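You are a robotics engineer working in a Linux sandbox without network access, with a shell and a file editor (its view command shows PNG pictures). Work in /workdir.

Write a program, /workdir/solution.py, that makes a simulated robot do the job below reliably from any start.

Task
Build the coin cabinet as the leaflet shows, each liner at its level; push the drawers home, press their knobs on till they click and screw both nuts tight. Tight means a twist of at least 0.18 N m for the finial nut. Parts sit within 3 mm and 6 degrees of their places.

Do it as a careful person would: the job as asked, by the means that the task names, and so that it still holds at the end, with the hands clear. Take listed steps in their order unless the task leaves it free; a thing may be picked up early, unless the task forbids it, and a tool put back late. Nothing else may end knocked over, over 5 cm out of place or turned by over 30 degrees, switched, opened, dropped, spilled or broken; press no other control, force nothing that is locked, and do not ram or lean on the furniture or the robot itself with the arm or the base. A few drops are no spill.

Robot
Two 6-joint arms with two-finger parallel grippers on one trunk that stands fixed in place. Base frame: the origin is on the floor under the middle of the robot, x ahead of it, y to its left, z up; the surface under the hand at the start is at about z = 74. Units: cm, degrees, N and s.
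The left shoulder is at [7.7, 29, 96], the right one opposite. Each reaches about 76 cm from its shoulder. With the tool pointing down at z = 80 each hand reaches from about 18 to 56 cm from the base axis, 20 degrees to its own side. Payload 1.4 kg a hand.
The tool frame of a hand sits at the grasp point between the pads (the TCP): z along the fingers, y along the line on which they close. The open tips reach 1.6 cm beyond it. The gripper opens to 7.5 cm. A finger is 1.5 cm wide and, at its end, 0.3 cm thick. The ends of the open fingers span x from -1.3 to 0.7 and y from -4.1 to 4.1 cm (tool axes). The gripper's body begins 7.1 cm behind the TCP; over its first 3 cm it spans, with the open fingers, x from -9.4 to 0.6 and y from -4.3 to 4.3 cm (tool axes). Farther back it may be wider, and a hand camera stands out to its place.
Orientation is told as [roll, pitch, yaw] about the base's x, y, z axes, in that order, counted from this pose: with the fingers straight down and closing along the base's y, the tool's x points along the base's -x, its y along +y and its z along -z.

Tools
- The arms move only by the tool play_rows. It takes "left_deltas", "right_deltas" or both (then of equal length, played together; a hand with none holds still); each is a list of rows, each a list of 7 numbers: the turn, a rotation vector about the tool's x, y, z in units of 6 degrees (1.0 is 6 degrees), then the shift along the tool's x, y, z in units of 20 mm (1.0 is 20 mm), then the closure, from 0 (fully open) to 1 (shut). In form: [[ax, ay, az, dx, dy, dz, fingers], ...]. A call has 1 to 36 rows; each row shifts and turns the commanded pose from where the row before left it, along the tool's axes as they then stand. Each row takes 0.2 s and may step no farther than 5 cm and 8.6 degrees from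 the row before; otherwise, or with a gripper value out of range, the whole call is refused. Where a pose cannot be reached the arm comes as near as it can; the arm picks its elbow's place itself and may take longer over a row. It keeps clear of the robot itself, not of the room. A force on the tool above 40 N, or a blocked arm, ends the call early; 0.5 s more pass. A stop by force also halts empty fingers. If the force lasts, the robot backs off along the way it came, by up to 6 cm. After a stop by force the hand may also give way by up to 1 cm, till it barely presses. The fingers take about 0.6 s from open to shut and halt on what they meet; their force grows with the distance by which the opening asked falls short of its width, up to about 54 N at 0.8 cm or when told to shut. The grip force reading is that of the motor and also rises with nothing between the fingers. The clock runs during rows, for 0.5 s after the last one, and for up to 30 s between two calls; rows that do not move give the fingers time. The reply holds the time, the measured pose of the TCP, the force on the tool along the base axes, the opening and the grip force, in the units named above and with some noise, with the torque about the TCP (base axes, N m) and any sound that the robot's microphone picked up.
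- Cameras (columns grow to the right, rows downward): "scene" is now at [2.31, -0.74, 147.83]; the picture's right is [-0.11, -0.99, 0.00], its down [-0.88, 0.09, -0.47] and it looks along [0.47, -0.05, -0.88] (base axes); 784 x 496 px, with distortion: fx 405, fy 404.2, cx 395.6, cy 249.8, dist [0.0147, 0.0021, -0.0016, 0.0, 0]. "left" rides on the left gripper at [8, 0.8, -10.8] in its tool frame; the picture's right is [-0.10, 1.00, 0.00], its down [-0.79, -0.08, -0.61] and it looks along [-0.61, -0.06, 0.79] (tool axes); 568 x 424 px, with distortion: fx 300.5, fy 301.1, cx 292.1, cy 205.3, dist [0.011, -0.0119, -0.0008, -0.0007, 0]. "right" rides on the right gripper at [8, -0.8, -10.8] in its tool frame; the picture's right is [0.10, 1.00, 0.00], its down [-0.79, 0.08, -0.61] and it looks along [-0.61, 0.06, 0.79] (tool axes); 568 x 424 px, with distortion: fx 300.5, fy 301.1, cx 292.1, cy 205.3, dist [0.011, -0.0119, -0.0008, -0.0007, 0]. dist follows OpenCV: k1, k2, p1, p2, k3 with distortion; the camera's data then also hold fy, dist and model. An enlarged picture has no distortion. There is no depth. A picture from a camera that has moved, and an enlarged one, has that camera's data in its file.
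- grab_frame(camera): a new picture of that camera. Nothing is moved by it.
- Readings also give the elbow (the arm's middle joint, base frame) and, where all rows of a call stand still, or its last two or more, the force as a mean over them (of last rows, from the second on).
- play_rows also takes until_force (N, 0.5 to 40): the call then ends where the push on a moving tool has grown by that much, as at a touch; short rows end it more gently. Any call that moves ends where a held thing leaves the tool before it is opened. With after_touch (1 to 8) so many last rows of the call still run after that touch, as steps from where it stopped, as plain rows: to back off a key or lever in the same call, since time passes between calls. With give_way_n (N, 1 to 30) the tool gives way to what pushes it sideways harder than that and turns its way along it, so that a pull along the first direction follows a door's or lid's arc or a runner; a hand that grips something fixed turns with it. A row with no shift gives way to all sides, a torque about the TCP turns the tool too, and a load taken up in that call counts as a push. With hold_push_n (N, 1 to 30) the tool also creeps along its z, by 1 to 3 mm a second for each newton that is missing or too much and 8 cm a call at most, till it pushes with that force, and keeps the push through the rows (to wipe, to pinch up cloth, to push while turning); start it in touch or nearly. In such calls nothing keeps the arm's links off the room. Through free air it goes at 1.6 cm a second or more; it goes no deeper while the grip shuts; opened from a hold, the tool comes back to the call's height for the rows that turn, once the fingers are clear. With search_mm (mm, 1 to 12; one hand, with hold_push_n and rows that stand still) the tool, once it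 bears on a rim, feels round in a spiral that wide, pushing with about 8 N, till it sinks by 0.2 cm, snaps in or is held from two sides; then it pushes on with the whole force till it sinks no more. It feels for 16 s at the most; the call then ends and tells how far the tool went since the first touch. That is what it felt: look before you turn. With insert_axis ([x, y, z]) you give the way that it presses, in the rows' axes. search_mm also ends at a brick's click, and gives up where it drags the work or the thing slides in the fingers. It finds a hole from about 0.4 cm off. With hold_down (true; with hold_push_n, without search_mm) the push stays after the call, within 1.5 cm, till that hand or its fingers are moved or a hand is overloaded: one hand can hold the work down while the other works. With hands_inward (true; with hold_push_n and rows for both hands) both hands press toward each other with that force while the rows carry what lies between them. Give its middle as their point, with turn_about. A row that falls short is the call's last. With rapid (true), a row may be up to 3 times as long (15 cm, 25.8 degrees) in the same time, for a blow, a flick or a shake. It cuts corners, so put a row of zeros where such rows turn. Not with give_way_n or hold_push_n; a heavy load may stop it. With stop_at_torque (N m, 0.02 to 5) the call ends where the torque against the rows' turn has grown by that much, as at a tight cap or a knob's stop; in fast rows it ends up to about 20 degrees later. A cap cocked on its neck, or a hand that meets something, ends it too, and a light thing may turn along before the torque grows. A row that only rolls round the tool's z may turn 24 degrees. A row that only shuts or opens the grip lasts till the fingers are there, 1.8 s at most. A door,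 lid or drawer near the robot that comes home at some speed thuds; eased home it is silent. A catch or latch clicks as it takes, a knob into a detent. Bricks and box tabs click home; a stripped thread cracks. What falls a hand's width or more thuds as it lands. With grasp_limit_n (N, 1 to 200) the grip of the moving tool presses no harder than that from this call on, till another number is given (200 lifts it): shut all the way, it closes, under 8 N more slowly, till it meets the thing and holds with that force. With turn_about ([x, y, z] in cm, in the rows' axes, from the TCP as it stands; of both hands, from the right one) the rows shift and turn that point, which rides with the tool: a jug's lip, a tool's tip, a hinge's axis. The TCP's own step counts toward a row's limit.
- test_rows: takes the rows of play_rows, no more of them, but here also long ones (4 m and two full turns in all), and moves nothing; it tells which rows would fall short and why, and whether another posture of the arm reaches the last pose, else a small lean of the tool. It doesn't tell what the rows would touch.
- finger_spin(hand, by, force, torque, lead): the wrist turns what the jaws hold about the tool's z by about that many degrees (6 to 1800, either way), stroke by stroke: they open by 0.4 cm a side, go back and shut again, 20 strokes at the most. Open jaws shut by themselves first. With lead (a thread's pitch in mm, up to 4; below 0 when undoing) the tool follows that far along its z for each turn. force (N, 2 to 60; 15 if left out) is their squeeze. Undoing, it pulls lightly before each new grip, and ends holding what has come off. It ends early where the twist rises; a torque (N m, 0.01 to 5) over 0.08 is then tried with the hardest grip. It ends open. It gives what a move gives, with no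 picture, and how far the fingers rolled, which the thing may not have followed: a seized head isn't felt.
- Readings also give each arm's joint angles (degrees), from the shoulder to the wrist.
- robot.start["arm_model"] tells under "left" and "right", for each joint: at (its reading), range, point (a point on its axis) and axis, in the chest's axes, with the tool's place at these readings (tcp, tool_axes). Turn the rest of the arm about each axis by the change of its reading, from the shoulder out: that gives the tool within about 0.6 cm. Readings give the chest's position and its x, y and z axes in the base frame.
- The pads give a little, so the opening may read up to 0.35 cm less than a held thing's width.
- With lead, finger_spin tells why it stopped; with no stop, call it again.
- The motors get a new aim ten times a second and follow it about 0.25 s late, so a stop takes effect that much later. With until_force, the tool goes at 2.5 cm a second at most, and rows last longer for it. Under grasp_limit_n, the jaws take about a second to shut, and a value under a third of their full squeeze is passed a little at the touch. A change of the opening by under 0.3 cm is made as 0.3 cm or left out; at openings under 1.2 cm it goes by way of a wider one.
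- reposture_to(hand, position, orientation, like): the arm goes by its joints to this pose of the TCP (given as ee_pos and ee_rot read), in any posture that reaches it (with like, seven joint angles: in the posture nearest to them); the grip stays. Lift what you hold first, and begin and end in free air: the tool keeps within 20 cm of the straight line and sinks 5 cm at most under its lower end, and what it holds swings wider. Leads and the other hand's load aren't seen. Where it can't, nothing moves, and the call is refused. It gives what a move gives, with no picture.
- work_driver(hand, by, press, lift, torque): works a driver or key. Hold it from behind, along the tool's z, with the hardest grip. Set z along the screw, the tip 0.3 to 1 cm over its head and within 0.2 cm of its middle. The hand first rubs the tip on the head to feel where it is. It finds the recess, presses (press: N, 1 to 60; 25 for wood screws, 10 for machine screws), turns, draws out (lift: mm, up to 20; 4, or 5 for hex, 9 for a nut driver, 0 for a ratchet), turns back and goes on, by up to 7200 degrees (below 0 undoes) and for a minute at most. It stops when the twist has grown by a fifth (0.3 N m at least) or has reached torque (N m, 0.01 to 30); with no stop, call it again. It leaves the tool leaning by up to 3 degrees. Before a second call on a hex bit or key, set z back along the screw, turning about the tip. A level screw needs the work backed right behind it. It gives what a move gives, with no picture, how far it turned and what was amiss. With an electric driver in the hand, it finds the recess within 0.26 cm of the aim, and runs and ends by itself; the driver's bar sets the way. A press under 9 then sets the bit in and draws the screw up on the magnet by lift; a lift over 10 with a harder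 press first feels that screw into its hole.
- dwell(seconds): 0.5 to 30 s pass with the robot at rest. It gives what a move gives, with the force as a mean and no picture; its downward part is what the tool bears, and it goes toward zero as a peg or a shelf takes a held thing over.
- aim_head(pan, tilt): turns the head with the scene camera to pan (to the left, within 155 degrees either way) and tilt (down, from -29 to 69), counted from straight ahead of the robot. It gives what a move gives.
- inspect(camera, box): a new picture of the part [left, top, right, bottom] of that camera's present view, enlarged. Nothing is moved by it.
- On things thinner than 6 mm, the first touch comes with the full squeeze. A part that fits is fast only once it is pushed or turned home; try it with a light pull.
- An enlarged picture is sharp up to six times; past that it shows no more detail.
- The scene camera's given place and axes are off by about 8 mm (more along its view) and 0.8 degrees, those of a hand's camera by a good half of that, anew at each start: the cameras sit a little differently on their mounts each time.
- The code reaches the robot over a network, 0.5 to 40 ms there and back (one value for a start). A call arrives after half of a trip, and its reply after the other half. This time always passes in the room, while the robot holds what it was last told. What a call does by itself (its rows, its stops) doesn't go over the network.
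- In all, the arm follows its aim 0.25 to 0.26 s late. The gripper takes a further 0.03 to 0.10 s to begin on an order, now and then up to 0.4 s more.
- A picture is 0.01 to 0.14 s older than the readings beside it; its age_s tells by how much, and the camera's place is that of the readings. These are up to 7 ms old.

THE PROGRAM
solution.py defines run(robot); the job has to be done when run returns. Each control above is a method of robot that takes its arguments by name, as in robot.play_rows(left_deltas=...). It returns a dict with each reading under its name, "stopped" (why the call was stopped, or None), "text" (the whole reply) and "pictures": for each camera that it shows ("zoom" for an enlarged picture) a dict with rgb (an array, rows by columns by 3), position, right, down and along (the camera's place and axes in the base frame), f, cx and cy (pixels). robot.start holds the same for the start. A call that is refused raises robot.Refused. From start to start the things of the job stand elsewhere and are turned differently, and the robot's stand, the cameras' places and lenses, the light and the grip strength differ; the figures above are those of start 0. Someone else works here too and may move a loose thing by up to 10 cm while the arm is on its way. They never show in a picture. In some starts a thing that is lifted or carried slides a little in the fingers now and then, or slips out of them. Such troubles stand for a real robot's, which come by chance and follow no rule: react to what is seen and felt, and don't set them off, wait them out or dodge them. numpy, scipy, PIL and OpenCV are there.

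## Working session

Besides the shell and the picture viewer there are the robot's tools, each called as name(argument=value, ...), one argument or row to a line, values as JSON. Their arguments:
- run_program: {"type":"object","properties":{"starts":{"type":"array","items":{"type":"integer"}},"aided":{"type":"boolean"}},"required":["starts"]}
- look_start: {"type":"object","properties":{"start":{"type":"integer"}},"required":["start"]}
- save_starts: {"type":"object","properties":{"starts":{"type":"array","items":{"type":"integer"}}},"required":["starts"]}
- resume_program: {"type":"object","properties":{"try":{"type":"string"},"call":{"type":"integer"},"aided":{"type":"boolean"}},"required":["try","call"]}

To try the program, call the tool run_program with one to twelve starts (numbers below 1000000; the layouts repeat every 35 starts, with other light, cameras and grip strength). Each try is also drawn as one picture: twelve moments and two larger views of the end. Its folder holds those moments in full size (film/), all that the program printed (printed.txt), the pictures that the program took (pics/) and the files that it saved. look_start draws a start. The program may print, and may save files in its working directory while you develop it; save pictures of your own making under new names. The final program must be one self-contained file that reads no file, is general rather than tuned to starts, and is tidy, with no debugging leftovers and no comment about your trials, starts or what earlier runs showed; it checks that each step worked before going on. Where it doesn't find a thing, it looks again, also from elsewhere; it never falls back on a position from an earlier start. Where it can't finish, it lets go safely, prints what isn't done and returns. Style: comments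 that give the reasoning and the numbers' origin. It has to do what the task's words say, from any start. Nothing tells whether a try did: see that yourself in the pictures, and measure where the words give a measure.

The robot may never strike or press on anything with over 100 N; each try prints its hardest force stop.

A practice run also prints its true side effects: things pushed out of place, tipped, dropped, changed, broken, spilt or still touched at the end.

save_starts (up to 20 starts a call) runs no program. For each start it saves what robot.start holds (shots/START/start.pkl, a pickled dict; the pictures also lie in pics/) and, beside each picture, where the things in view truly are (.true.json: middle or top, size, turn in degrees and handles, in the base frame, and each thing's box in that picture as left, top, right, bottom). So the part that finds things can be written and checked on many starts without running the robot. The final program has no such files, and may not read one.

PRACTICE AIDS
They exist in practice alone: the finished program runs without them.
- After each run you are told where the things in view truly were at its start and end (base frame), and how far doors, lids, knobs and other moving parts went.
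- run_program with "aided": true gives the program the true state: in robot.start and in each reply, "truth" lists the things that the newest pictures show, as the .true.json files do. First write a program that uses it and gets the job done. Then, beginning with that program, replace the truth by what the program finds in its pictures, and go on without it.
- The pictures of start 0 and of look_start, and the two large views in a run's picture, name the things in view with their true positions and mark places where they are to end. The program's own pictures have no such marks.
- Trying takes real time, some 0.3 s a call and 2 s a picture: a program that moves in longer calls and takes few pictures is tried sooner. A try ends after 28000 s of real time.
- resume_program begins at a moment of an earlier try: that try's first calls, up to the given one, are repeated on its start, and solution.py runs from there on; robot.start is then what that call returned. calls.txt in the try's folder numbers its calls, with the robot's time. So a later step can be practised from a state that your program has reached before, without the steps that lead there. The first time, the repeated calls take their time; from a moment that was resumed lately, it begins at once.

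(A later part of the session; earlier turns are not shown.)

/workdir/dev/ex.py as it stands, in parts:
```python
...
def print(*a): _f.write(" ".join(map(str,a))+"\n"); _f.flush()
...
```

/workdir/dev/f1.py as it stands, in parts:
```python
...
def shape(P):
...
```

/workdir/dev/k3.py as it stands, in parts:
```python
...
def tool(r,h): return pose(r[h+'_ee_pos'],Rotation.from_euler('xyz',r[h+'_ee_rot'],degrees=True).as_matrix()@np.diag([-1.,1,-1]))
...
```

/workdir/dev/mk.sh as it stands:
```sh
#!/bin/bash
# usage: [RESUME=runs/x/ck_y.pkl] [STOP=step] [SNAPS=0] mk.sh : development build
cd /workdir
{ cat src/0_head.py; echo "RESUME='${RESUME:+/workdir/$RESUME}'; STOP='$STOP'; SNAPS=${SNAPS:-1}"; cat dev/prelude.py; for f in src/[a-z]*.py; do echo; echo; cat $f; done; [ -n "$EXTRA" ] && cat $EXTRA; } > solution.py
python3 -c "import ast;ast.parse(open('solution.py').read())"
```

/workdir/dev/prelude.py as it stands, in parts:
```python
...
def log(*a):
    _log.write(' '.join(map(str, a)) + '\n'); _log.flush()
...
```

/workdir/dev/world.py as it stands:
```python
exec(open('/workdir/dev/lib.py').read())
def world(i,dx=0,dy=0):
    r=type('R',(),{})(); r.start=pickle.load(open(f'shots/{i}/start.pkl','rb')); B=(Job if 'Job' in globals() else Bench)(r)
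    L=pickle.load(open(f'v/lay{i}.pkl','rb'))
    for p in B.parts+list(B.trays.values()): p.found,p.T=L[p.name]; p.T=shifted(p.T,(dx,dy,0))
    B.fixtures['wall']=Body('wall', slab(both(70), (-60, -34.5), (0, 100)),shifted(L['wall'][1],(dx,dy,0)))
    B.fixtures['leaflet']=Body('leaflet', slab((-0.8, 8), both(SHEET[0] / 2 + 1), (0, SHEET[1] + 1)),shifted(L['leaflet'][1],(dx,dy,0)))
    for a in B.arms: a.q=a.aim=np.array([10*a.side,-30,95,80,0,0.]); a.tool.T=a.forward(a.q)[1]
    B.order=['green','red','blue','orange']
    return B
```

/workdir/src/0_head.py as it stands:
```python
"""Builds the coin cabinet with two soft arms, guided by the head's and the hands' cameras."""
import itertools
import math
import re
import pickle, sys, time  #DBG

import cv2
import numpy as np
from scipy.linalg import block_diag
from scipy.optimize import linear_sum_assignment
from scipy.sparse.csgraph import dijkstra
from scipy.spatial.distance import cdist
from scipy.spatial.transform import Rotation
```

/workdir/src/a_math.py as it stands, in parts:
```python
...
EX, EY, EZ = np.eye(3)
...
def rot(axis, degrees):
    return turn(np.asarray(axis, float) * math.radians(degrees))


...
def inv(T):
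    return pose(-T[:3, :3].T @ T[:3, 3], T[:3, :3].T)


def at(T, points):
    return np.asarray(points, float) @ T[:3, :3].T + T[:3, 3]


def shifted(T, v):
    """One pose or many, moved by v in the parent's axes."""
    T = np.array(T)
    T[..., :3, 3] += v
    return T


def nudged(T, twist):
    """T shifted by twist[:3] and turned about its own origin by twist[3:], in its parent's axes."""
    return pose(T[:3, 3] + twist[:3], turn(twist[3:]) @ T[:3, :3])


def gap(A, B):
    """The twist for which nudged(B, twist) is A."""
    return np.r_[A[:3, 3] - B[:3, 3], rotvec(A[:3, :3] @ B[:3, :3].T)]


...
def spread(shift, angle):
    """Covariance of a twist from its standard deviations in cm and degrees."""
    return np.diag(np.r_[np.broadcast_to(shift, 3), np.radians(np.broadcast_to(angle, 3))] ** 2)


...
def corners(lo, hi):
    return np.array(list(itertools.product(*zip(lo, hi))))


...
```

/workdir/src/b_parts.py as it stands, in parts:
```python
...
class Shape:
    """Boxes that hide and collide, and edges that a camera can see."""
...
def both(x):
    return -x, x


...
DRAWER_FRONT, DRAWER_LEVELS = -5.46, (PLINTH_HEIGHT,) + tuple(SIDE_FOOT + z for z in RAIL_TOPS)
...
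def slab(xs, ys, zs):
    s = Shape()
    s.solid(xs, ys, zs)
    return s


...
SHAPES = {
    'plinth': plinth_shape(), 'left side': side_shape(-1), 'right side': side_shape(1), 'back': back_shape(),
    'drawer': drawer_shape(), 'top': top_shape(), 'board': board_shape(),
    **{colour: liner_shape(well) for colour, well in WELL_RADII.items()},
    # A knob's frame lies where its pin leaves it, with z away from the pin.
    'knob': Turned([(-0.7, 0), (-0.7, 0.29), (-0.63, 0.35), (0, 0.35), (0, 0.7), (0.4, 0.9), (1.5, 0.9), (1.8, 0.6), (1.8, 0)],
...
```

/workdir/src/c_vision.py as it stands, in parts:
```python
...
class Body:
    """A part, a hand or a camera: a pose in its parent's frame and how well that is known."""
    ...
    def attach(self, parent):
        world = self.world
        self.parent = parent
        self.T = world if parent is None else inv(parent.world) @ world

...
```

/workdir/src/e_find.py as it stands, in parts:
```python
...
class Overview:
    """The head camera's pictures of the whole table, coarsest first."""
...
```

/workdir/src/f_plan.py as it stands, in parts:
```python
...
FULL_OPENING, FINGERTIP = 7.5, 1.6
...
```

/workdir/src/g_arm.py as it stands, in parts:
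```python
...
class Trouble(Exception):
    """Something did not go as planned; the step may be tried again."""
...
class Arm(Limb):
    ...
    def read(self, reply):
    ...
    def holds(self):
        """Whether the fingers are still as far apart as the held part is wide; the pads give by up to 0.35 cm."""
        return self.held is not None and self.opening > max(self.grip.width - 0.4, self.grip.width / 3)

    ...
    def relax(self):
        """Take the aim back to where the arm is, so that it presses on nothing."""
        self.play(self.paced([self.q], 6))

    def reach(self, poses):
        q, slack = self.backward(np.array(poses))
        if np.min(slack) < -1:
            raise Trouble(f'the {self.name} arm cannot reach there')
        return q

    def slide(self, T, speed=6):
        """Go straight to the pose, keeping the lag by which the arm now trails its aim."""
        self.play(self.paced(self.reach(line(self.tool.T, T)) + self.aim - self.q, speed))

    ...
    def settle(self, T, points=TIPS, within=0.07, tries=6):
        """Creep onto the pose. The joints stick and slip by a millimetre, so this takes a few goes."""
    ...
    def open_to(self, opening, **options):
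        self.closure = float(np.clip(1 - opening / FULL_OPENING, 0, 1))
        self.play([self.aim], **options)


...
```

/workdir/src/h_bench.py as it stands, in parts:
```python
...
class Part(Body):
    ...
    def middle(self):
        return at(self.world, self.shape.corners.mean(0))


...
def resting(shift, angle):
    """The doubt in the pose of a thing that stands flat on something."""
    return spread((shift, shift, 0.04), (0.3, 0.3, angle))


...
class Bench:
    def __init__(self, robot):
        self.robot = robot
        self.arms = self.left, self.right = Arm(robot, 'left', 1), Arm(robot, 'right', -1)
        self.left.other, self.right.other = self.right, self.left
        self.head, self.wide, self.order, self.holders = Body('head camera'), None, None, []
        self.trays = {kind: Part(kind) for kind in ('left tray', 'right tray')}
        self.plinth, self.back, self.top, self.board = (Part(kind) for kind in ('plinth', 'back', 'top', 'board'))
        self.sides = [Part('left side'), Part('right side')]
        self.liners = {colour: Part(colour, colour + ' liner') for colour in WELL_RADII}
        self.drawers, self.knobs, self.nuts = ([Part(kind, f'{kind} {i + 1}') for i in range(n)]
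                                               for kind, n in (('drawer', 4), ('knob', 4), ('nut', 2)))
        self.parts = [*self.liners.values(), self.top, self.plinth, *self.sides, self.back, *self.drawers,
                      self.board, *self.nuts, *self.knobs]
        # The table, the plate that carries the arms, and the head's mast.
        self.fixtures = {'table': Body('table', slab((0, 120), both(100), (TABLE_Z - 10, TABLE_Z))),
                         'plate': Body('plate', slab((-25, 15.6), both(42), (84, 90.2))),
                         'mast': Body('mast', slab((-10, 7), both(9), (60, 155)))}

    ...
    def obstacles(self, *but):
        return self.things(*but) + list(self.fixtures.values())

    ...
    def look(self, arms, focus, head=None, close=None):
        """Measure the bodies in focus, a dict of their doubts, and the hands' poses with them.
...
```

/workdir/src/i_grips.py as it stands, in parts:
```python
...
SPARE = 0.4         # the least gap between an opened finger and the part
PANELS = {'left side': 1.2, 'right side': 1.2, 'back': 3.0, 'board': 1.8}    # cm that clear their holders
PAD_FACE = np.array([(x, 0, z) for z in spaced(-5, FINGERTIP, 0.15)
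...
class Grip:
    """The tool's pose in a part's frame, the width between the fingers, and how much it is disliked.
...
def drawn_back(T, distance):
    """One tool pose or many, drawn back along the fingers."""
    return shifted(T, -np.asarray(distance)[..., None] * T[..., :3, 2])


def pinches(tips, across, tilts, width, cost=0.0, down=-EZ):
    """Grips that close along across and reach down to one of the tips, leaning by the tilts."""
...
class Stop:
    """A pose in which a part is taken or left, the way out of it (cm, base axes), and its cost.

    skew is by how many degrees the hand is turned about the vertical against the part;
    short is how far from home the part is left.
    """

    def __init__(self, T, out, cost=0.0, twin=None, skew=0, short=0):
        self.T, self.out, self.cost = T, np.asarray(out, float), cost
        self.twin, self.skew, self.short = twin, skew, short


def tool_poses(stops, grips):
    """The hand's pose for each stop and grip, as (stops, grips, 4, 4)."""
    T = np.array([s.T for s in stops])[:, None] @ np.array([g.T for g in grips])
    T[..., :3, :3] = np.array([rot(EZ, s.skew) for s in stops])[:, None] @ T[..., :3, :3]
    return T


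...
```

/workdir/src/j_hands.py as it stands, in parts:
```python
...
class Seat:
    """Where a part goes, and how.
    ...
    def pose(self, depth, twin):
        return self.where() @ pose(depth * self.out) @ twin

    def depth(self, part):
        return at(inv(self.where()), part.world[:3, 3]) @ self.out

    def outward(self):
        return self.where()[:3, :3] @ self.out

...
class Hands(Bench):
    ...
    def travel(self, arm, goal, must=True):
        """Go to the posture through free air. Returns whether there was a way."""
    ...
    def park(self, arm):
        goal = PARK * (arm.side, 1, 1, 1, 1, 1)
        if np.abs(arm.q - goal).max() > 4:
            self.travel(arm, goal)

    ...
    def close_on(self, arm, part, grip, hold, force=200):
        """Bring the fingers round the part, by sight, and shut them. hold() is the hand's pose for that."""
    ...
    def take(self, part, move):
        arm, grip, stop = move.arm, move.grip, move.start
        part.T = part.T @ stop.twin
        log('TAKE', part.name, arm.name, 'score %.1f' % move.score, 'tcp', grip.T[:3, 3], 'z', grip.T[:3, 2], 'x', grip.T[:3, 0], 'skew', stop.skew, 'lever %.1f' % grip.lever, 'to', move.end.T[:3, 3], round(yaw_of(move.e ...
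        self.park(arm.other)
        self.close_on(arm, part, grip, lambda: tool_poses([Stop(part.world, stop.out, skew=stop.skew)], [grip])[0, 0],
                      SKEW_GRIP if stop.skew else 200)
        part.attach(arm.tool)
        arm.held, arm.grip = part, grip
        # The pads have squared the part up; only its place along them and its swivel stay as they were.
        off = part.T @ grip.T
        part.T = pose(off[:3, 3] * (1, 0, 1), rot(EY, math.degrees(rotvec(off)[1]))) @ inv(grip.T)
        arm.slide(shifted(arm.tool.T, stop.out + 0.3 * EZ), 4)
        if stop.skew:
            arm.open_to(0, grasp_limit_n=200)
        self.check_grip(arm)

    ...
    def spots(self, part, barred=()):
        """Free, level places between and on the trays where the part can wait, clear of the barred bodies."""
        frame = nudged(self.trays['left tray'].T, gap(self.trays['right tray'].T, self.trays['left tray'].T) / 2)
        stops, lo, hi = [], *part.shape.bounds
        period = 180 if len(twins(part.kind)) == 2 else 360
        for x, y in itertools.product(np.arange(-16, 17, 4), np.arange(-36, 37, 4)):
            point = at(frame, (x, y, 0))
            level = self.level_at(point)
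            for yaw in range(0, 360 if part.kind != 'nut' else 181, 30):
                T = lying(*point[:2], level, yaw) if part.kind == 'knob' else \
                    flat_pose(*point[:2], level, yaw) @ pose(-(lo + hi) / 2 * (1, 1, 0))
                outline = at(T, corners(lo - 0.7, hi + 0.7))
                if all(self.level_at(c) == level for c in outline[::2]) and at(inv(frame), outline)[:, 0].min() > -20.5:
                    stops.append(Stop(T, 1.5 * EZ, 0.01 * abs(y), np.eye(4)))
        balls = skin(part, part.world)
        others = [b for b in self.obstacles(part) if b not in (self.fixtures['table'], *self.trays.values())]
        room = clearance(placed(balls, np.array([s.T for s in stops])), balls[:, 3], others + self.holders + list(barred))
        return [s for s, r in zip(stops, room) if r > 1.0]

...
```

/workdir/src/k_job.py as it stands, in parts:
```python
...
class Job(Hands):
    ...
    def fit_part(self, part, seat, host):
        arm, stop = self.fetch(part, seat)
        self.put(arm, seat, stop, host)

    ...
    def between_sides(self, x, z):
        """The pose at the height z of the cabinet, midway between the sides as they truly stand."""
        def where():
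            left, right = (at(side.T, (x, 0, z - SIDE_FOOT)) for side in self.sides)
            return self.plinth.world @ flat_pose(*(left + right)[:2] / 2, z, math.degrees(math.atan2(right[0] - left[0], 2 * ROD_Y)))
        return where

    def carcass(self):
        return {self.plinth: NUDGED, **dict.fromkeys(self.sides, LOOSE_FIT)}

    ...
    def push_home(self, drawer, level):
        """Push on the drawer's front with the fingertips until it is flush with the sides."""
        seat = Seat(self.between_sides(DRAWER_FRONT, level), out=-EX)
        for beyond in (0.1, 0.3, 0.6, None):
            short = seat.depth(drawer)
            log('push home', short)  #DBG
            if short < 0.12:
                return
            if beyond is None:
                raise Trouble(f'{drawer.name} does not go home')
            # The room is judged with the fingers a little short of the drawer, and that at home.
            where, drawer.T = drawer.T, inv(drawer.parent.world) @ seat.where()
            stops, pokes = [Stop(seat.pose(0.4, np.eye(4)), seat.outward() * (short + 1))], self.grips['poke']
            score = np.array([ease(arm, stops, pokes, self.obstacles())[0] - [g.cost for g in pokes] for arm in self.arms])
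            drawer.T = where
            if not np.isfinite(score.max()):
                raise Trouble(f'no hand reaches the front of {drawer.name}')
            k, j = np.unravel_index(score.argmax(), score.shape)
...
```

```bash
cd /workdir && cat > dev/pa <<'E'
#!/usr/bin/env python3
"""patch from stdin:  @@ file / <<<< / old / ==== / new / >>>> ; in old, '…' stands for any text; an empty old appends"""
import sys,re,glob
t=sys.stdin.read(); open('/tmp/last.patch','w').write(t); f=None
for m in re.finditer(r'^@@ (\S+)$|^<<<<\n(.*?)\n?^====\n(.*?)\n?^>>>>$',t,re.S|re.M):
    if m[1]: f=(glob.glob('/workdir/src/'+m[1]+'*') or ['/workdir/'+m[1]])[0]; continue
    s=open(f).read(); old,new=m[2],m[3]
    if not old: open(f,'w').write(s+new+'\n'); continue
    head=old.split('…')[0]
    hits=list(re.finditer('.*?'.join(map(re.escape,old.split('…'))),s,re.S))
    if len(hits)!=1 or s.count(head)!=1 and '…' in old: print('FAILED',len(hits),s.count(head),f,old[:90]); continue
    a,b=hits[0].span()
    if not new and s[a-1]=='\n' and s[b]=='\n': b+=1
    open(f,'w').write(s[:a]+new+s[b:])
E
chmod +x dev/pa; dev/pa <<'E'
@@ i_
<<<<
PAD_FACE =…0.15)])
====
>>>>
<<<<
along its fingers to be well clear of the part;
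    lever is the level length over which the fingers lie on a panel.
====
along its fingers to be well clear of the part.
>>>>
<<<<
self.back, self.lever = T, width, cost, back, 0.0
====
self.back = T, width, cost, back
>>>>
<<<<
 + pinches([(-4.3, 0, 9.5)], EY, leans, 1.32, 0.5)
====
>>>>
<<<<
EX, leans, 0.5)
        + pinches([(0, y, 9.9) for y in both(4.6)], EX, leans, 0.5, 0.3),
====
EX, leans, 0.5),
>>>>
<<<<
EX, leans, 0.6)
        + pinches([(0, y, 2.3) for y in both(3.4)], EX, leans, 0.6, 0.3),
====
EX, leans[1:-1], 0.6),
>>>>
<<<<
                if kind in PANELS:…def twins(
====
    return table


def hooks(kind):
    """Grips that reach forward over the top edge of an upright panel, to pull it along by."""
    lo, hi = SHAPES[kind].bounds
    grips = []
    for y, tilt, lean, roll, facing in itertools.product(
            (-2.5, 0, 2.5), (15, 25, 35), (-40, -20, 0, 20, 40), both(90), (0, 180)):
        R = rot(EZ, facing) @ rot(EY, 180 - tilt) @ rot(EX, 0) @ rot(EZ, roll) @ rot(EY, lean)
        # The pads meet the panel with their tips on one face and at its top edge on the other.
        width = (hi[0] - lo[0]) / math.cos(math.radians(tilt)) + 1.5 * math.sin(math.radians(tilt))
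        grips.append(Grip(pose((0, y, hi[2] - 0.8) - 0.8 * R[:, 2], R), width, tilt / 30 + abs(lean) / 60 + abs(y) / 8))
    return grips


def pokes():
    """Ways to touch a face that looks along -x with both fingertips, in the frame of the point touched."""
    grips = []
    for dip, heading, roll in itertools.product(range(15, 91, 15), range(-45, 46, 15), range(0, 360, 90)):
        R = rot(EZ, heading) @ rot(EY, 90 + dip) @ rot(EZ, roll)
        tips = corners((-0.8, -0.9, FINGERTIP), (0.65, 0.9, FINGERTIP)) @ R.T
        foremost = tips[tips[:, 0] > tips[:, 0].max() - 0.01].mean(0)
        grips.append(Grip(pose(-foremost, R), 0.5, abs(heading) / 40 + 0.3 * (roll % 180 > 0)))
    return grips


def twins(
>>>>
<<<<
 @ rot(EX, 0)
====
>>>>
<<<<
class Stop:…def ease(
====
class Stop:
    """A pose in which a part is taken or left, the way out of it (cm, base axes), and its cost.

    twin is the turn of the part that it stands for, short how far from home the part is left.
    """

    def __init__(self, T, out, cost=0.0, twin=None, short=0):
        self.T, self.out, self.cost, self.twin, self.short = T, np.asarray(out, float), cost, twin, short


def ease(
>>>>
<<<<
    T = tool_poses(stops, grips)
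====
    T = np.array([s.T for s in stops])[:, None] @ np.array([g.T for g in grips])
>>>>
<<<<
    score -= np.outer(…/ 25
====
>>>>
<<<<
def pick_stops(…class Move
====
def pick_stops(part):
    return [Stop(part.world @ S, PANELS.get(part.kind, 2.0) * EZ, twin=S) for S in twins(part.kind)]


def best_grip(arms, stops, grips, bodies):
    """The arm and the grip that serve all of the stops best."""
    score = np.array([ease(arm, stops, grips, bodies, 600).sum(0) - [g.cost for g in grips] for arm in arms])
    if not np.isfinite(score.max()):
        raise Trouble('no hand reaches there')
    k, j = np.unravel_index(score.argmax(), score.shape)
    log('GRIP', arms[k].name, score.max(), grips[j].T[:3, 3], 'z', grips[j].T[:3, 2], 'x', grips[j].T[:3, 0])  #DBG
    return arms[k], grips[j]


class Move
>>>>
@@ j_
<<<<
SKEW_GRIP = 18 …loose tray
====
>>>>
<<<<
S, short=short)
====
S, short)
>>>>
<<<<
'skew', stop.skew, 'lever %.1f' % grip.lever, 'to'
====
'to'
>>>>
<<<<
lambda: tool_poses(…else 200)
====
lambda: part.world @ grip.T)
>>>>
<<<<
        if stop.skew:
            arm.open_to(0, grasp_limit_n=200)
====
>>>>
<<<<
if not max(grip.width - 0.4, grip.width / 3) < arm.opening < grip.width + (0.25 if force == 200 else 1.0):
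====
if not max(grip.width - (0.4 if force == 200 else 1), grip.width / 3) < arm.opening < grip.width + 0.3:
>>>>
<<<<
            score = ease(arm, [Stop(pose(at(T, rod)), lift)…            holds.append(
====
            stops = [Stop(pose(at(T, rod)), lift) for T in (plinth.T, midway, goal)]
            grip = best_grip([arm], stops, grips, self.obstacles(plinth))[1]
            holds.append(
>>>>
<<<<
        frame = nudged(self.trays['left tray'].T…*part.shape.bounds
====
        frame, stops, lo, hi = self.between, [], *part.shape.bounds
>>>>
<<<<
NUDGED = spread((0.15, 0.15, 0.01), (0.05, 0.05, 0.7))
====
NUDGED = spread((0.15, 0.15, 0.005), (0.03, 0.03, 0.7))
>>>>
<<<<
====

    def push(self, body, point, seat, beyond, doubt):
        """Push the body into its seat, and try to by beyond, with the fingertips at this point of its front."""
        def see():
            if not self.look([arm], {**seat.hosts, body: doubt}, at(body.world, body.shape.corners)):
                raise Trouble(f'the {body.name} is not seen')

        def move_to(T):
            body.T = T if body.parent is None else inv(body.parent.world) @ T

        # The room is judged with the body at home and the fingers a little short of it.
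        now, way_out = body.world, seat.outward() * (seat.depth(body) + 1)
        move_to(seat.where())
        try:
            arm, grip = best_grip(self.arms, [Stop(seat.pose(0.4, pose(point)), way_out)], pokes(), self.obstacles())
        finally:
            move_to(now)
        poke = pose(point) @ grip.T
        self.park(arm.other)
        arm.open_to(grip.width + 2 * SPARE)
        self.travel(arm, arm.reach(seat.pose(seat.depth(body) + 1.3, poke)))
        see()
        arm.settle(seat.pose(seat.depth(body) + 0.6, poke), within=0.2, tries=2)
        arm.slide(seat.pose(0.3, poke), 3)
        arm.settle(seat.pose(-beyond, poke), within=0.08, tries=4)
        log(' pushed', gap(arm.tool.T, seat.pose(0, poke)) * (1, 1, 1, 57, 57, 57), arm.force)  #DBG
        arm.relax()
        arm.slide(seat.pose(2.5, poke))
        move_to(seat.where())
        see()
>>>>
@@ h_
<<<<
Body('holders', Shape(), tray.T.copy())
====
Body('holders', Shape(), parent=tray)
>>>>
<<<<
        # The wall is 35 cm…        return overview
====
        return overview

    def note_trays(self):
        """Remember where the trays belong. The wall is 35 cm to the right of the right one's middle."""
        self.homes = {tray: tray.T for tray in self.trays.values()}
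        left, right = self.homes.values()
        self.between = nudged(left, gap(right, left) / 2)
        self.fixtures['wall'] = Body('wall', slab(both(70), (-60, -34.5), (0, 100)), right)
>>>>
<<<<
            overview = Overview(overview.views)
        self.search_brass
====
            self.note_trays()
            overview = Overview(overview.views)
        self.search_brass
>>>>
<<<<
        self.head, self.wide, self.order, self.holders = Body('head camera'), None, None, []
====
        self.head, self.wide, self.order = Body('head camera'), None, None
        self.holders, self.homes, self.between, self.views = [], {}, None, []
>>>>
<<<<
            body.cov = KNOWN if good else doubt
====
            body.cov = doubt if not good else ON_TABLE if body is self.plinth else KNOWN
>>>>
<<<<
KNOWN = resting(0.1, 0.4)
====
KNOWN, ON_TABLE = resting(0.1, 0.4), spread((0.1, 0.1, 0.005), (0.03, 0.03, 0.4))
>>>>
@@ k_
<<<<
        left, right = (tray.T for tray in self.trays.values())
        T = nudged(left, gap(right, left) / 2)
====
        T = self.between
>>>>
<<<<
        # Held by a corner…2.2)), self.plinth)
====
        self.fit_part(self.back, Seat(lambda: mouth() @ pose((0, 0, -drop)), self.carcass(), (drop, drop - 0.53)), self.plinth)
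>>>>
<<<<
    def push_home(self…    def steps(
====
    def push_home(self, drawer, level):
        """Push on the drawer's front until it is flush with the sides."""
        seat = Seat(self.between_sides(DRAWER_FRONT, level), self.carcass(), out=-EX)
        for beyond in (0.1, 0.3, 0.6, None):
            log('push home', seat.depth(drawer))  #DBG
            if seat.depth(drawer) < 0.12:
                return
            if beyond is None:
                raise Trouble(f'{drawer.name} does not go home')
            self.push(drawer, (0, 0, 1.3), seat, beyond, spread((0.3, 0.08, 0.04), (0.3, 0.5, 0.7)))

    @contextlib.contextmanager
    def loaded(self, tray):
        """Within this block, what stands on the tray moves with it."""
        riders = [p for p in self.parts if p.found and p.parent is None
                  and np.all(np.abs(at(inv(tray.T), p.middle)[:2]) < tray.shape.hi[0, :2])]
        for part in riders:
            part.attach(tray)
        try:
            yield
        finally:
            for part in riders:
                part.attach(None)

    def draw_near(self, tray, panel):
        """The fingers cannot close square on a panel at the far end of the reach, and askew it would jam
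        in its slot. So its tray is first drawn nearer, by the panel."""
        upright = [g for g in self.grips[panel.kind] if g.T[2, 2] < -0.8]
        for _ in range(3):
            pull = -tray.T[:3, 0]
            distance = next((d for d in range(12) if max(
                ease(arm, [Stop(shifted(s.T, d * pull), s.out) for s in pick_stops(panel)], upright).max()
                for arm in self.arms) > -0.9), 0)
            log('DRAW', distance)  #DBG
            if not distance or np.abs(at(inv(tray.T), panel.middle)[0] - 15.2) > 1:
                return
            pull = (distance + 1.3) * pull
            arm, grip = best_grip(self.arms, [Stop(panel.T, pull)], hooks(panel.kind), self.obstacles(panel))
            self.park(arm.other)
            self.close_on(arm, panel, grip, lambda: panel.T @ grip.T, 12)
            before = arm.tool.T[:3, 3]
            arm.slide(shifted(arm.tool.T, pull), 2.5)
            arm.relax()
            with self.loaded(tray):
                tray.T = shifted(tray.T, (arm.tool.T[:3, 3] - before) * (1, 1, 0))
                arm.open_to(grip.width + 2)
                arm.slide(drawn_back(arm.tool.T, 3.5))
                if not self.look([arm], {tray: DRAGGED}, at(tray.T, tray.shape.corners)):
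                    raise Trouble(f'the {tray.name} is not seen')

    def put_back(self, tray):
        """Push a tray that was drawn near back to its place."""
        for _ in range(3):
            distance = (self.homes[tray] - tray.T)[:3, 3] @ tray.T[:3, 0]
            log('tray off', gap(tray.T, self.homes[tray]) * (1, 1, 1, 57, 57, 57))  #DBG
            if distance < 1.5:
                return
            home = tray.T @ pose((distance, 0, 0))
            with self.loaded(tray):
                self.push(tray, (tray.shape.lo[0, 0], 0, 0.4), Seat(lambda: home, out=-EX), 0, DRAGGED)

    def steps(
>>>>
<<<<
                 ('left side', lambda
====
                 ('draw left', lambda: self.draw_near(self.trays['left tray'], self.back)),
                 ('left side', lambda
>>>>
<<<<
('back', self.fit_back)]
====
('back', self.fit_back), ('left tray', lambda: self.put_back(self.trays['left tray']))]
>>>>
<<<<
LOOSE_FIT = 
====
DRAGGED = spread((0.6, 0.6, 0.005), (0.03, 0.03, 2))        # the doubt in a tray that was slid along
LOOSE_FIT = 
>>>>
@@ 0_
<<<<
import itertools
====
import contextlib
import itertools
>>>>
@@ dev/prelude.py
<<<<
    return job, os.path.basename
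====
    if not hasattr(job, 'homes'):
        job.note_trays()
        for h, t in zip(job.holders, job.trays.values()): h.T, h.parent = np.eye(4), t
    return job, RESTEP or os.path.basename
>>>>
@@ dev/mk.sh
<<<<
STOP='$STOP';
====
STOP='$STOP'; RESTEP='$RESTEP';
>>>>
@@ dev/world.py
<<<<
    B.order=
====
    B.note_trays()
    B.order=
>>>>
E
time python3 dev/b1.py
```

```text
0 [54.3 26.9] draw 3 l 0.5 | draw 1 r 0.5 | left s l -0.9 ln 30 | right  r -0.4 ln 60 | back NONE | board NONE | NO POKE | poke r -1.0
1 [55.2 27.3] draw 8 l 1.2 | draw 7 r 0.8 | left s l -0.9 ln 30 | right  r -0.4 ln 60 | back NONE | board NONE | NO POKE | poke r -1.0
1 [55.7 27.3] draw 9 l 1.2 | draw 9 r 0.8 | left s l -1.1 ln 30 | right  r -0.5 ln 60 | back NONE | board NONE | poke l -1.0 | poke r -1.0
5 [54.8 22.3] draw 5 l 0.8 | draw 1 r 0.8 | left s l -0.6 ln 30 | right  r -0.3 ln 45 | back NONE | board NONE | NO POKE | poke r -1.0
5 [54.8 22.4] draw 10 l 1.2 | draw 6 r 1.1 | left s l -0.6 ln 30 | right  r -0.3 ln 45 | back NONE | board NONE | poke l -1.0 | poke r -1.0
4 [56.2 42.3] draw 7 l 1.2 | draw 6 r 0.5 | left s NONE | right  l -0.3 ln 30 | back l -1.0 ln 45 | board r -2.4 ln 45 | poke l -1.0 | NO POKE
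2 [49.9 42.2] draw 0 l 0.5 | draw 0 r 0.5 | left s NONE | right  l -0.2 ln 30 | back l -0.3 ln 45 | board r -1.4 ln 45 | NO POKE | NO POKE
10 [55.4 37.7] draw 9 l 1.2 | draw 8 r 0.8 | left s l -2.1 ln 15 | right  l -0.5 ln 30 | back l -0.8 ln 45 | board r -2.2 ln 45 | poke l -1.0 | poke r -1.0
real	0m4.634s
user	0m5.603s
sys	0m0.241s
```

```bash
cd /workdir && ls && wc -l src/* dev/* && cat dev/mk.sh && cat src/0_head.py src/a_math.py src/b_parts.py
```

```text
dev
mm.py
mont.py
pics
runs
shots
solution.py
src
start0
v
    14 src/0_head.py
    99 src/a_math.py
   217 src/b_parts.py
   290 src/c_vision.py
    64 src/d_kin.py
   184 src/e_find.py
   170 src/f_plan.py
   195 src/g_arm.py
   307 src/h_bench.py
   194 src/i_grips.py
   443 src/j_hands.py
   171 src/k_job.py
    16 src/y_run.py
     0 dev/G.json
    29 dev/b1.py
    10 dev/b2.py
    17 dev/ck.py
     3 dev/d.sh
    13 dev/e0.py
    26 dev/e1.py
    34 dev/e2.py
    24 dev/e3.py
    30 dev/e4.py
    33 dev/e5.py
    29 dev/e6.py
     5 dev/ed.py
    42 dev/ex.py
    46 dev/f1.py
     6 dev/g1.py
    31 dev/g2.py
    53 dev/g3.py
    40 dev/geo.py
    36 dev/k1.py
    20 dev/k2.py
    12 dev/k3.py
    10 dev/l1.py
    31 dev/l2.py
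    37 dev/lib.py
     5 dev/mk.sh
     2 dev/p1.py
    28 dev/p2.py
    14 dev/pa
    71 dev/prelude.py
    21 dev/s1.py
    15 dev/sh.py
    15 dev/t1.py
    39 dev/t2.py
    11 dev/world.py
    21 dev/x1.py
  3223 total
#!/bin/bash
# usage: [RESUME=runs/x/ck_y.pkl] [STOP=step] [SNAPS=0] mk.sh : development build
cd /workdir
{ cat src/0_head.py; echo "RESUME='${RESUME:+/workdir/$RESUME}'; STOP='$STOP'; RESTEP='$RESTEP'; SNAPS=${SNAPS:-1}"; cat dev/prelude.py; for f in src/[a-z]*.py; do echo; echo; cat $f; done; [ -n "$EXTRA" ] && cat $EXTRA; } > solution.py
python3 -c "import ast;ast.parse(open('solution.py').read())"
"""Builds the coin cabinet with two soft arms, guided by the head's and the hands' cameras."""
import contextlib
import itertools
import math
import re
import pickle, sys, time  #DBG

import cv2
import numpy as np
from scipy.linalg import block_diag
from scipy.optimize import linear_sum_assignment
from scipy.sparse.csgraph import dijkstra
from scipy.spatial.distance import cdist
from scipy.spatial.transform import Rotation
# ---------------------------------------------------------------------------
# Poses are 4 x 4 matrices in cm; angles that people read are in degrees.
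# ---------------------------------------------------------------------------
EX, EY, EZ = np.eye(3)


def unit(v):
    v = np.asarray(v, float)
    return v / np.linalg.norm(v, axis=-1, keepdims=True)


def turn(vector):
    """Rotation matrix of a rotation vector in radians."""
    return cv2.Rodrigues(np.asarray(vector, float))[0]


def rot(axis, degrees):
    return turn(np.asarray(axis, float) * math.radians(degrees))


def shortest_turn(a, b):
    """The rotation that takes the unit vector a to b."""
    axis = np.cross(a, b)
    return turn(unit(axis + 1e-12) * math.atan2(np.linalg.norm(axis), a @ b))


def rotvec(R):
    return Rotation.from_matrix(R[:3, :3]).as_rotvec()


def pose(p=(0, 0, 0), R=None):
    T = np.eye(4)
    T[:3, 3] = p
    if R is not None:
        T[:3, :3] = R
    return T


def flat_pose(x, y, z, yaw):
    return pose((x, y, z), rot(EZ, yaw))


def inv(T):
    return pose(-T[:3, :3].T @ T[:3, 3], T[:3, :3].T)


def at(T, points):
    return np.asarray(points, float) @ T[:3, :3].T + T[:3, 3]


def shifted(T, v):
    """One pose or many, moved by v in the parent's axes."""
    T = np.array(T)
    T[..., :3, 3] += v
    return T


def nudged(T, twist):
    """T shifted by twist[:3] and turned about its own origin by twist[3:], in its parent's axes."""
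    return pose(T[:3, 3] + twist[:3], turn(twist[3:]) @ T[:3, :3])


def gap(A, B):
    """The twist for which nudged(B, twist) is A."""
    return np.r_[A[:3, 3] - B[:3, 3], rotvec(A[:3, :3] @ B[:3, :3].T)]


def apart(A, B):
    """Distance (cm) and angle (degrees) between two poses."""
    d = gap(A, B)
    return np.linalg.norm(d[:3]), math.degrees(np.linalg.norm(d[3:]))


def yaw_of(T):
    return math.degrees(math.atan2(T[1, 0], T[0, 0]))


def wrap(angle, period=360.0):
    return (angle + period / 2) % period - period / 2


def spread(shift, angle):
    """Covariance of a twist from its standard deviations in cm and degrees."""
    return np.diag(np.r_[np.broadcast_to(shift, 3), np.radians(np.broadcast_to(angle, 3))] ** 2)


def box_distance(points, lo, hi):
    """Signed distance of points (n, 3) from boxes (m, 3), as (n, m)."""
    d = np.maximum(lo - points[:, None], points[:, None] - hi)
    return np.linalg.norm(np.maximum(d, 0), axis=2) + np.minimum(d.max(2), 0)


def corners(lo, hi):
    return np.array(list(itertools.product(*zip(lo, hi))))


def spaced(a, b, step):
    """Evenly spaced values from a to b, both included, at most step apart."""
    return np.linspace(a, b, math.ceil(np.linalg.norm(np.subtract(b, a)) / step) + 1)
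# ---------------------------------------------------------------------------
# Shapes
# ---------------------------------------------------------------------------
EDGE_NOISE = 0.4    # pixels
SHAPE_ERROR = 0.025  # cm
PIXEL_CENTRE = -0.5


class Shape:
    """Boxes that hide and collide, and edges that a camera can see."""
    step = 0.2   # cm between the samples along an edge

    def __init__(self):
        self.lo, self.hi = np.zeros((0, 3)), np.zeros((0, 3))
        self.points, self.along = np.zeros((0, 3)), np.zeros((0, 3))
        self.rods = []

    def solid(self, xs, ys, zs):
        span = np.sort([xs, ys, zs], axis=1)
        self.lo, self.hi = np.vstack([self.lo, span[:, 0]]), np.vstack([self.hi, span[:, 1]])
        self.bounds = self.lo.min(0), self.hi.max(0)
        self.corners = corners(*self.bounds)

    def edge(self, a, b):
        a, b = np.array(a, float), np.array(b, float)
        length = np.linalg.norm(b - a)
        n = int(round(length, 1) / self.step + 0.5) - 1
        if n > 0:
            self.points = np.vstack([self.points, np.linspace(a, b, n + 2)[1:-1]])
            self.along = np.vstack([self.along, np.tile((b - a) / length, (n, 1))])

    def frame(self, xs, ys, zs):
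        """The edges of a box or, where one span is a single number, of a rectangle."""
        spans = [np.atleast_1d(s) for s in (xs, ys, zs)]
        for k in range(3):
            if len(spans[k]) == 2:
                for corner in itertools.product(*[s[:1] if i == k else s for i, s in enumerate(spans)]):
                    self.edge(corner, [spans[k][1] if i == k else c for i, c in enumerate(corner)])

    def block(self, xs, ys, zs):
        self.solid(xs, ys, zs)
        self.frame(xs, ys, zs)

    def ring(self, centre, radius, axis=2):
        u, v = np.eye(3)[(axis + 1) % 3], np.eye(3)[(axis + 2) % 3]
        a = np.linspace(0, 2 * np.pi, max(16, int(2 * np.pi * radius / self.step)), endpoint=False)[:, None]
        self.points = np.vstack([self.points, centre + radius * (np.cos(a) * u + np.sin(a) * v)])
        self.along = np.vstack([self.along, np.cos(a) * v - np.sin(a) * u])

    def rod(self, a, b, radius):
        """A round bar; its two contours depend on where it is seen from."""
        a, b = np.array(a, float), np.array(b, float)
        n = max(3, int(round(np.linalg.norm(b - a), 1) / self.step))
        self.rods.append((np.linspace(a, b, n), unit(b - a), radius))

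    def outline(self, eye):
        points, along = [self.points], [self.along]
        for line, axis, radius in self.rods:
            side = unit(np.cross(axis, eye - line[0]))
            points += [line + radius * side, line - radius * side]
            along += [np.tile(axis, (2 * len(line), 1))]
        return np.vstack(points), np.vstack(along)


class Turned(Shape):
    """A round part, from its profile of (z, radius) points; only its contour is trusted, as brass glints."""
    step = 0.06

    def __init__(self, profile, boxes):
        super().__init__()
        self.profile = np.array(profile, float)
        for radius, zs in boxes:
            self.solid(both(radius), both(radius), zs)

    def outline(self, eye):
        z, r = self.profile.T
        dz, dr = np.diff(z), np.diff(r)
        # A band of the profile faces the eye within this angle of the eye's bearing.
        limit = (r[:-1] * dz + dr * (eye[2] - z[:-1])) / np.maximum(math.hypot(*eye[:2]) * dz, 1e-9)
        half = np.arccos(np.clip(limit, -1, 1))
        corners = np.array([(k, half[i]) for i in range(len(dz)) for k in (i, i + 1)])
        path = np.c_[z[corners[:, 0].astype(int)], r[corners[:, 0].astype(int)], corners[:, 1]]
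        samples = []
        for a, b in zip(path, path[1:]):
            if a[2] == b[2] and a[2] in (0, np.pi):
                continue
            n = max(1, round(math.hypot(*(b - a)[:2], a[1] * (b[2] - a[2])) / self.step))
            samples += [(a + (b - a) * (i + 0.5) / n, b - a) for i in range(n) if np.abs(b - a).max() > 1e-6]
        (height, radius, angle), (up, out, around) = np.array(samples).transpose(1, 2, 0)
        points, along = [], []
        for hand in (-1, 1):
            bearing = math.atan2(eye[1], eye[0]) + hand * angle
            radial = np.c_[np.cos(bearing), np.sin(bearing), 0 * bearing]
            points.append(radius[:, None] * radial + height[:, None] * EZ)
            along.append(out[:, None] * radial + (hand * around * radius)[:, None] * np.cross(EZ, radial) + up[:, None] * EZ)
        points, along = np.vstack(points), unit(np.vstack(along) + 1e-9)
        ray = points[:, None] + np.linspace(0.1, 3, 20)[:, None] * unit(eye - points)[:, None]
        inside = np.hypot(ray[..., 0], ray[..., 1]) < np.interp(ray[..., 2], z, r, 0, 0) - 0.02
        shown = ~inside.any(1)
        return points[shown], along[shown]


def both(x):
    return -x, x


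# The kit, measured in the cameras' pictures. Each part's frame lies under its middle, with x
# toward the cabinet's back and y to the left as it is built in; the plinth's frame is the cabinet's.
TABLE_Z, TRAY_HEIGHT, TOP_REST = 74.0, 0.8, 1.6
PLINTH_HEIGHT, ROD_Y, ROD_TIP = 1.68, 6.5, 15.9
SIDE_FOOT, SIDE_HEIGHT, RAIL_TOPS = 1.38, 12.0, (3.33, 6.14, 8.95)
TOP_FOOT, TOP_THICKNESS = SIDE_FOOT + SIDE_HEIGHT, 1.17
DRAWER_FRONT, DRAWER_LEVELS = -5.46, (PLINTH_HEIGHT,) + tuple(SIDE_FOOT + z for z in RAIL_TOPS)
DRAWER_LENGTH, DRAWER_WALL, LINER_SEAT = 9.57, 1.2, (4.94, 0, 0.36)
KNOB_HOLE, PIN_LENGTH = 1.32, 0.7
WELL_RADII = {'green': 0.95, 'red': 1.01, 'blue': 1.12, 'orange': 1.28}


def plinth_shape():
    s = Shape()
    s.block(both(6.6), both(8.5), (0, PLINTH_HEIGHT))
    s.frame(-6.68, both(2.22), (0.27, 1.45))
    for k in both(1):
        s.frame(both(5.59), (k * 5.76, k * 7.3), PLINTH_HEIGHT)
        s.rod((0, k * ROD_Y, PLINTH_HEIGHT + 0.3), (0, k * ROD_Y, ROD_TIP - 0.4), 0.24)
        s.solid(both(0.16), (k * ROD_Y - 0.16, k * ROD_Y + 0.16), (PLINTH_HEIGHT, ROD_TIP))
    return s


def side_shape(inward):
    s = Shape()
    s.block(both(5.5), both(0.66), (0, SIDE_HEIGHT))
    s.ring((0, 0, SIDE_HEIGHT), 0.35)
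    proud = (inward * 0.66, inward * 1.22)
    for z in RAIL_TOPS:
        s.block((-5.42, 4.12), proud, (z - 0.3, z))
    for strip in ((4.12, 4.5), (5.12, 5.49)):
        s.block(strip, proud, (0.53, SIDE_HEIGHT - 0.53))
    return s


def back_shape():
    s = Shape()
    s.block(both(0.25), both(5.75), (0, 11.5))
    return s


def drawer_shape():
    """Its frame lies under the middle of the front face."""
    s = Shape()
    s.block((0, 0.79), both(5.74), (0, 2.3))
    s.ring((0, 0, KNOB_HOLE), 0.34, 0)
    s.frame((0.79, 9.57), both(5.73), (0, 1.2))
    s.frame((0.79, 9.09), both(5.22), (0.36, 1.2))
    s.solid((0.79, 9.57), both(5.73), (0, 0.36))
    s.solid((9.09, 9.57), both(5.73), (0, 1.2))
    for k in both(1):
        s.solid((0.79, 9.57), (k * 5.22, k * 5.73), (0, 1.2))
    return s


def liner_shape(well):
    s = Shape()
    s.block(both(4.05), both(5.1), (0, 0.55))
    s.block(both(0.21), both(1.35), (0.55, 1.8))
    for x, y in itertools.product(both(2.2), (-3.3, 0, 3.3)):
        s.ring((x, y, 0.55), well)
    return s


def top_shape():
    s = Shape()
    s.block(both(6.1), both(8.0), (0, TOP_THICKNESS))
    s.block((-2.76, 1.1), both(2.96), (TOP_THICKNESS, 2.4))
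    s.frame((4.48, 5.08), both(4.54), TOP_THICKNESS)
    for y in both(ROD_Y):
        s.ring((0, y, TOP_THICKNESS), 0.35)
    return s


def board_shape():
    s = Shape()
    s.block(both(0.3), both(4.5), (0, 4.0))
    s.frame(-0.31, both(3.65), (1.69, 3.6))
    return s


def tray_shape(half_width, holders):
    s = Shape()
    s.block(both(17.24), both(half_width), (0, TRAY_HEIGHT))
    s.frame(both(16.77), both(half_width - 0.47), TRAY_HEIGHT)
    for xs, ys, height in holders:
        s.block(xs, ys, (TRAY_HEIGHT, TRAY_HEIGHT + height))
    return s


def slab(xs, ys, zs):
    s = Shape()
    s.solid(xs, ys, zs)
    return s


KNOB_HOLDERS = [(-14.0 + 5.2 * i, -13.22) for i in range(4)]
SHAPES = {
    'plinth': plinth_shape(), 'left side': side_shape(-1), 'right side': side_shape(1), 'back': back_shape(),
    'drawer': drawer_shape(), 'top': top_shape(), 'board': board_shape(),
    **{colour: liner_shape(well) for colour, well in WELL_RADII.items()},
    # A knob's frame lies where its pin leaves it, with z away from the pin.
    'knob': Turned([(-0.7, 0), (-0.7, 0.29), (-0.63, 0.35), (0, 0.35), (0, 0.7), (0.4, 0.9), (1.5, 0.9), (1.8, 0.6), (1.8, 0)],
                   [(0.3, (-0.7, 0)), (0.8, (0, 1.8))]),
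    'nut': Turned([(0, 0), (0, 1.3), (1.6, 1.3), (1.6, 1.24), (1.95, 1.02), (2.25, 0.58), (2.42, 0)],
                  [(1.15, (0, 1.8)), (0.7, (1.8, 2.4))]),
    'left tray': tray_shape(15.5, [((8.55, 11.45), (2.85, 15.15), 0.3), ((8.55, 11.45), (-15.15, -2.85), 0.3),
                                   ((14.38, 16.02), both(6.49), 2.3)]),
    'right tray': tray_shape(15.97, [((14.3, 16.2), (-14.73, -4.35), 1.1)]
                             + [((x - 1.02, x + 1.02), (y - 1.02, y + 1.02), 0.68) for x, y in KNOB_HOLDERS]),
}
```

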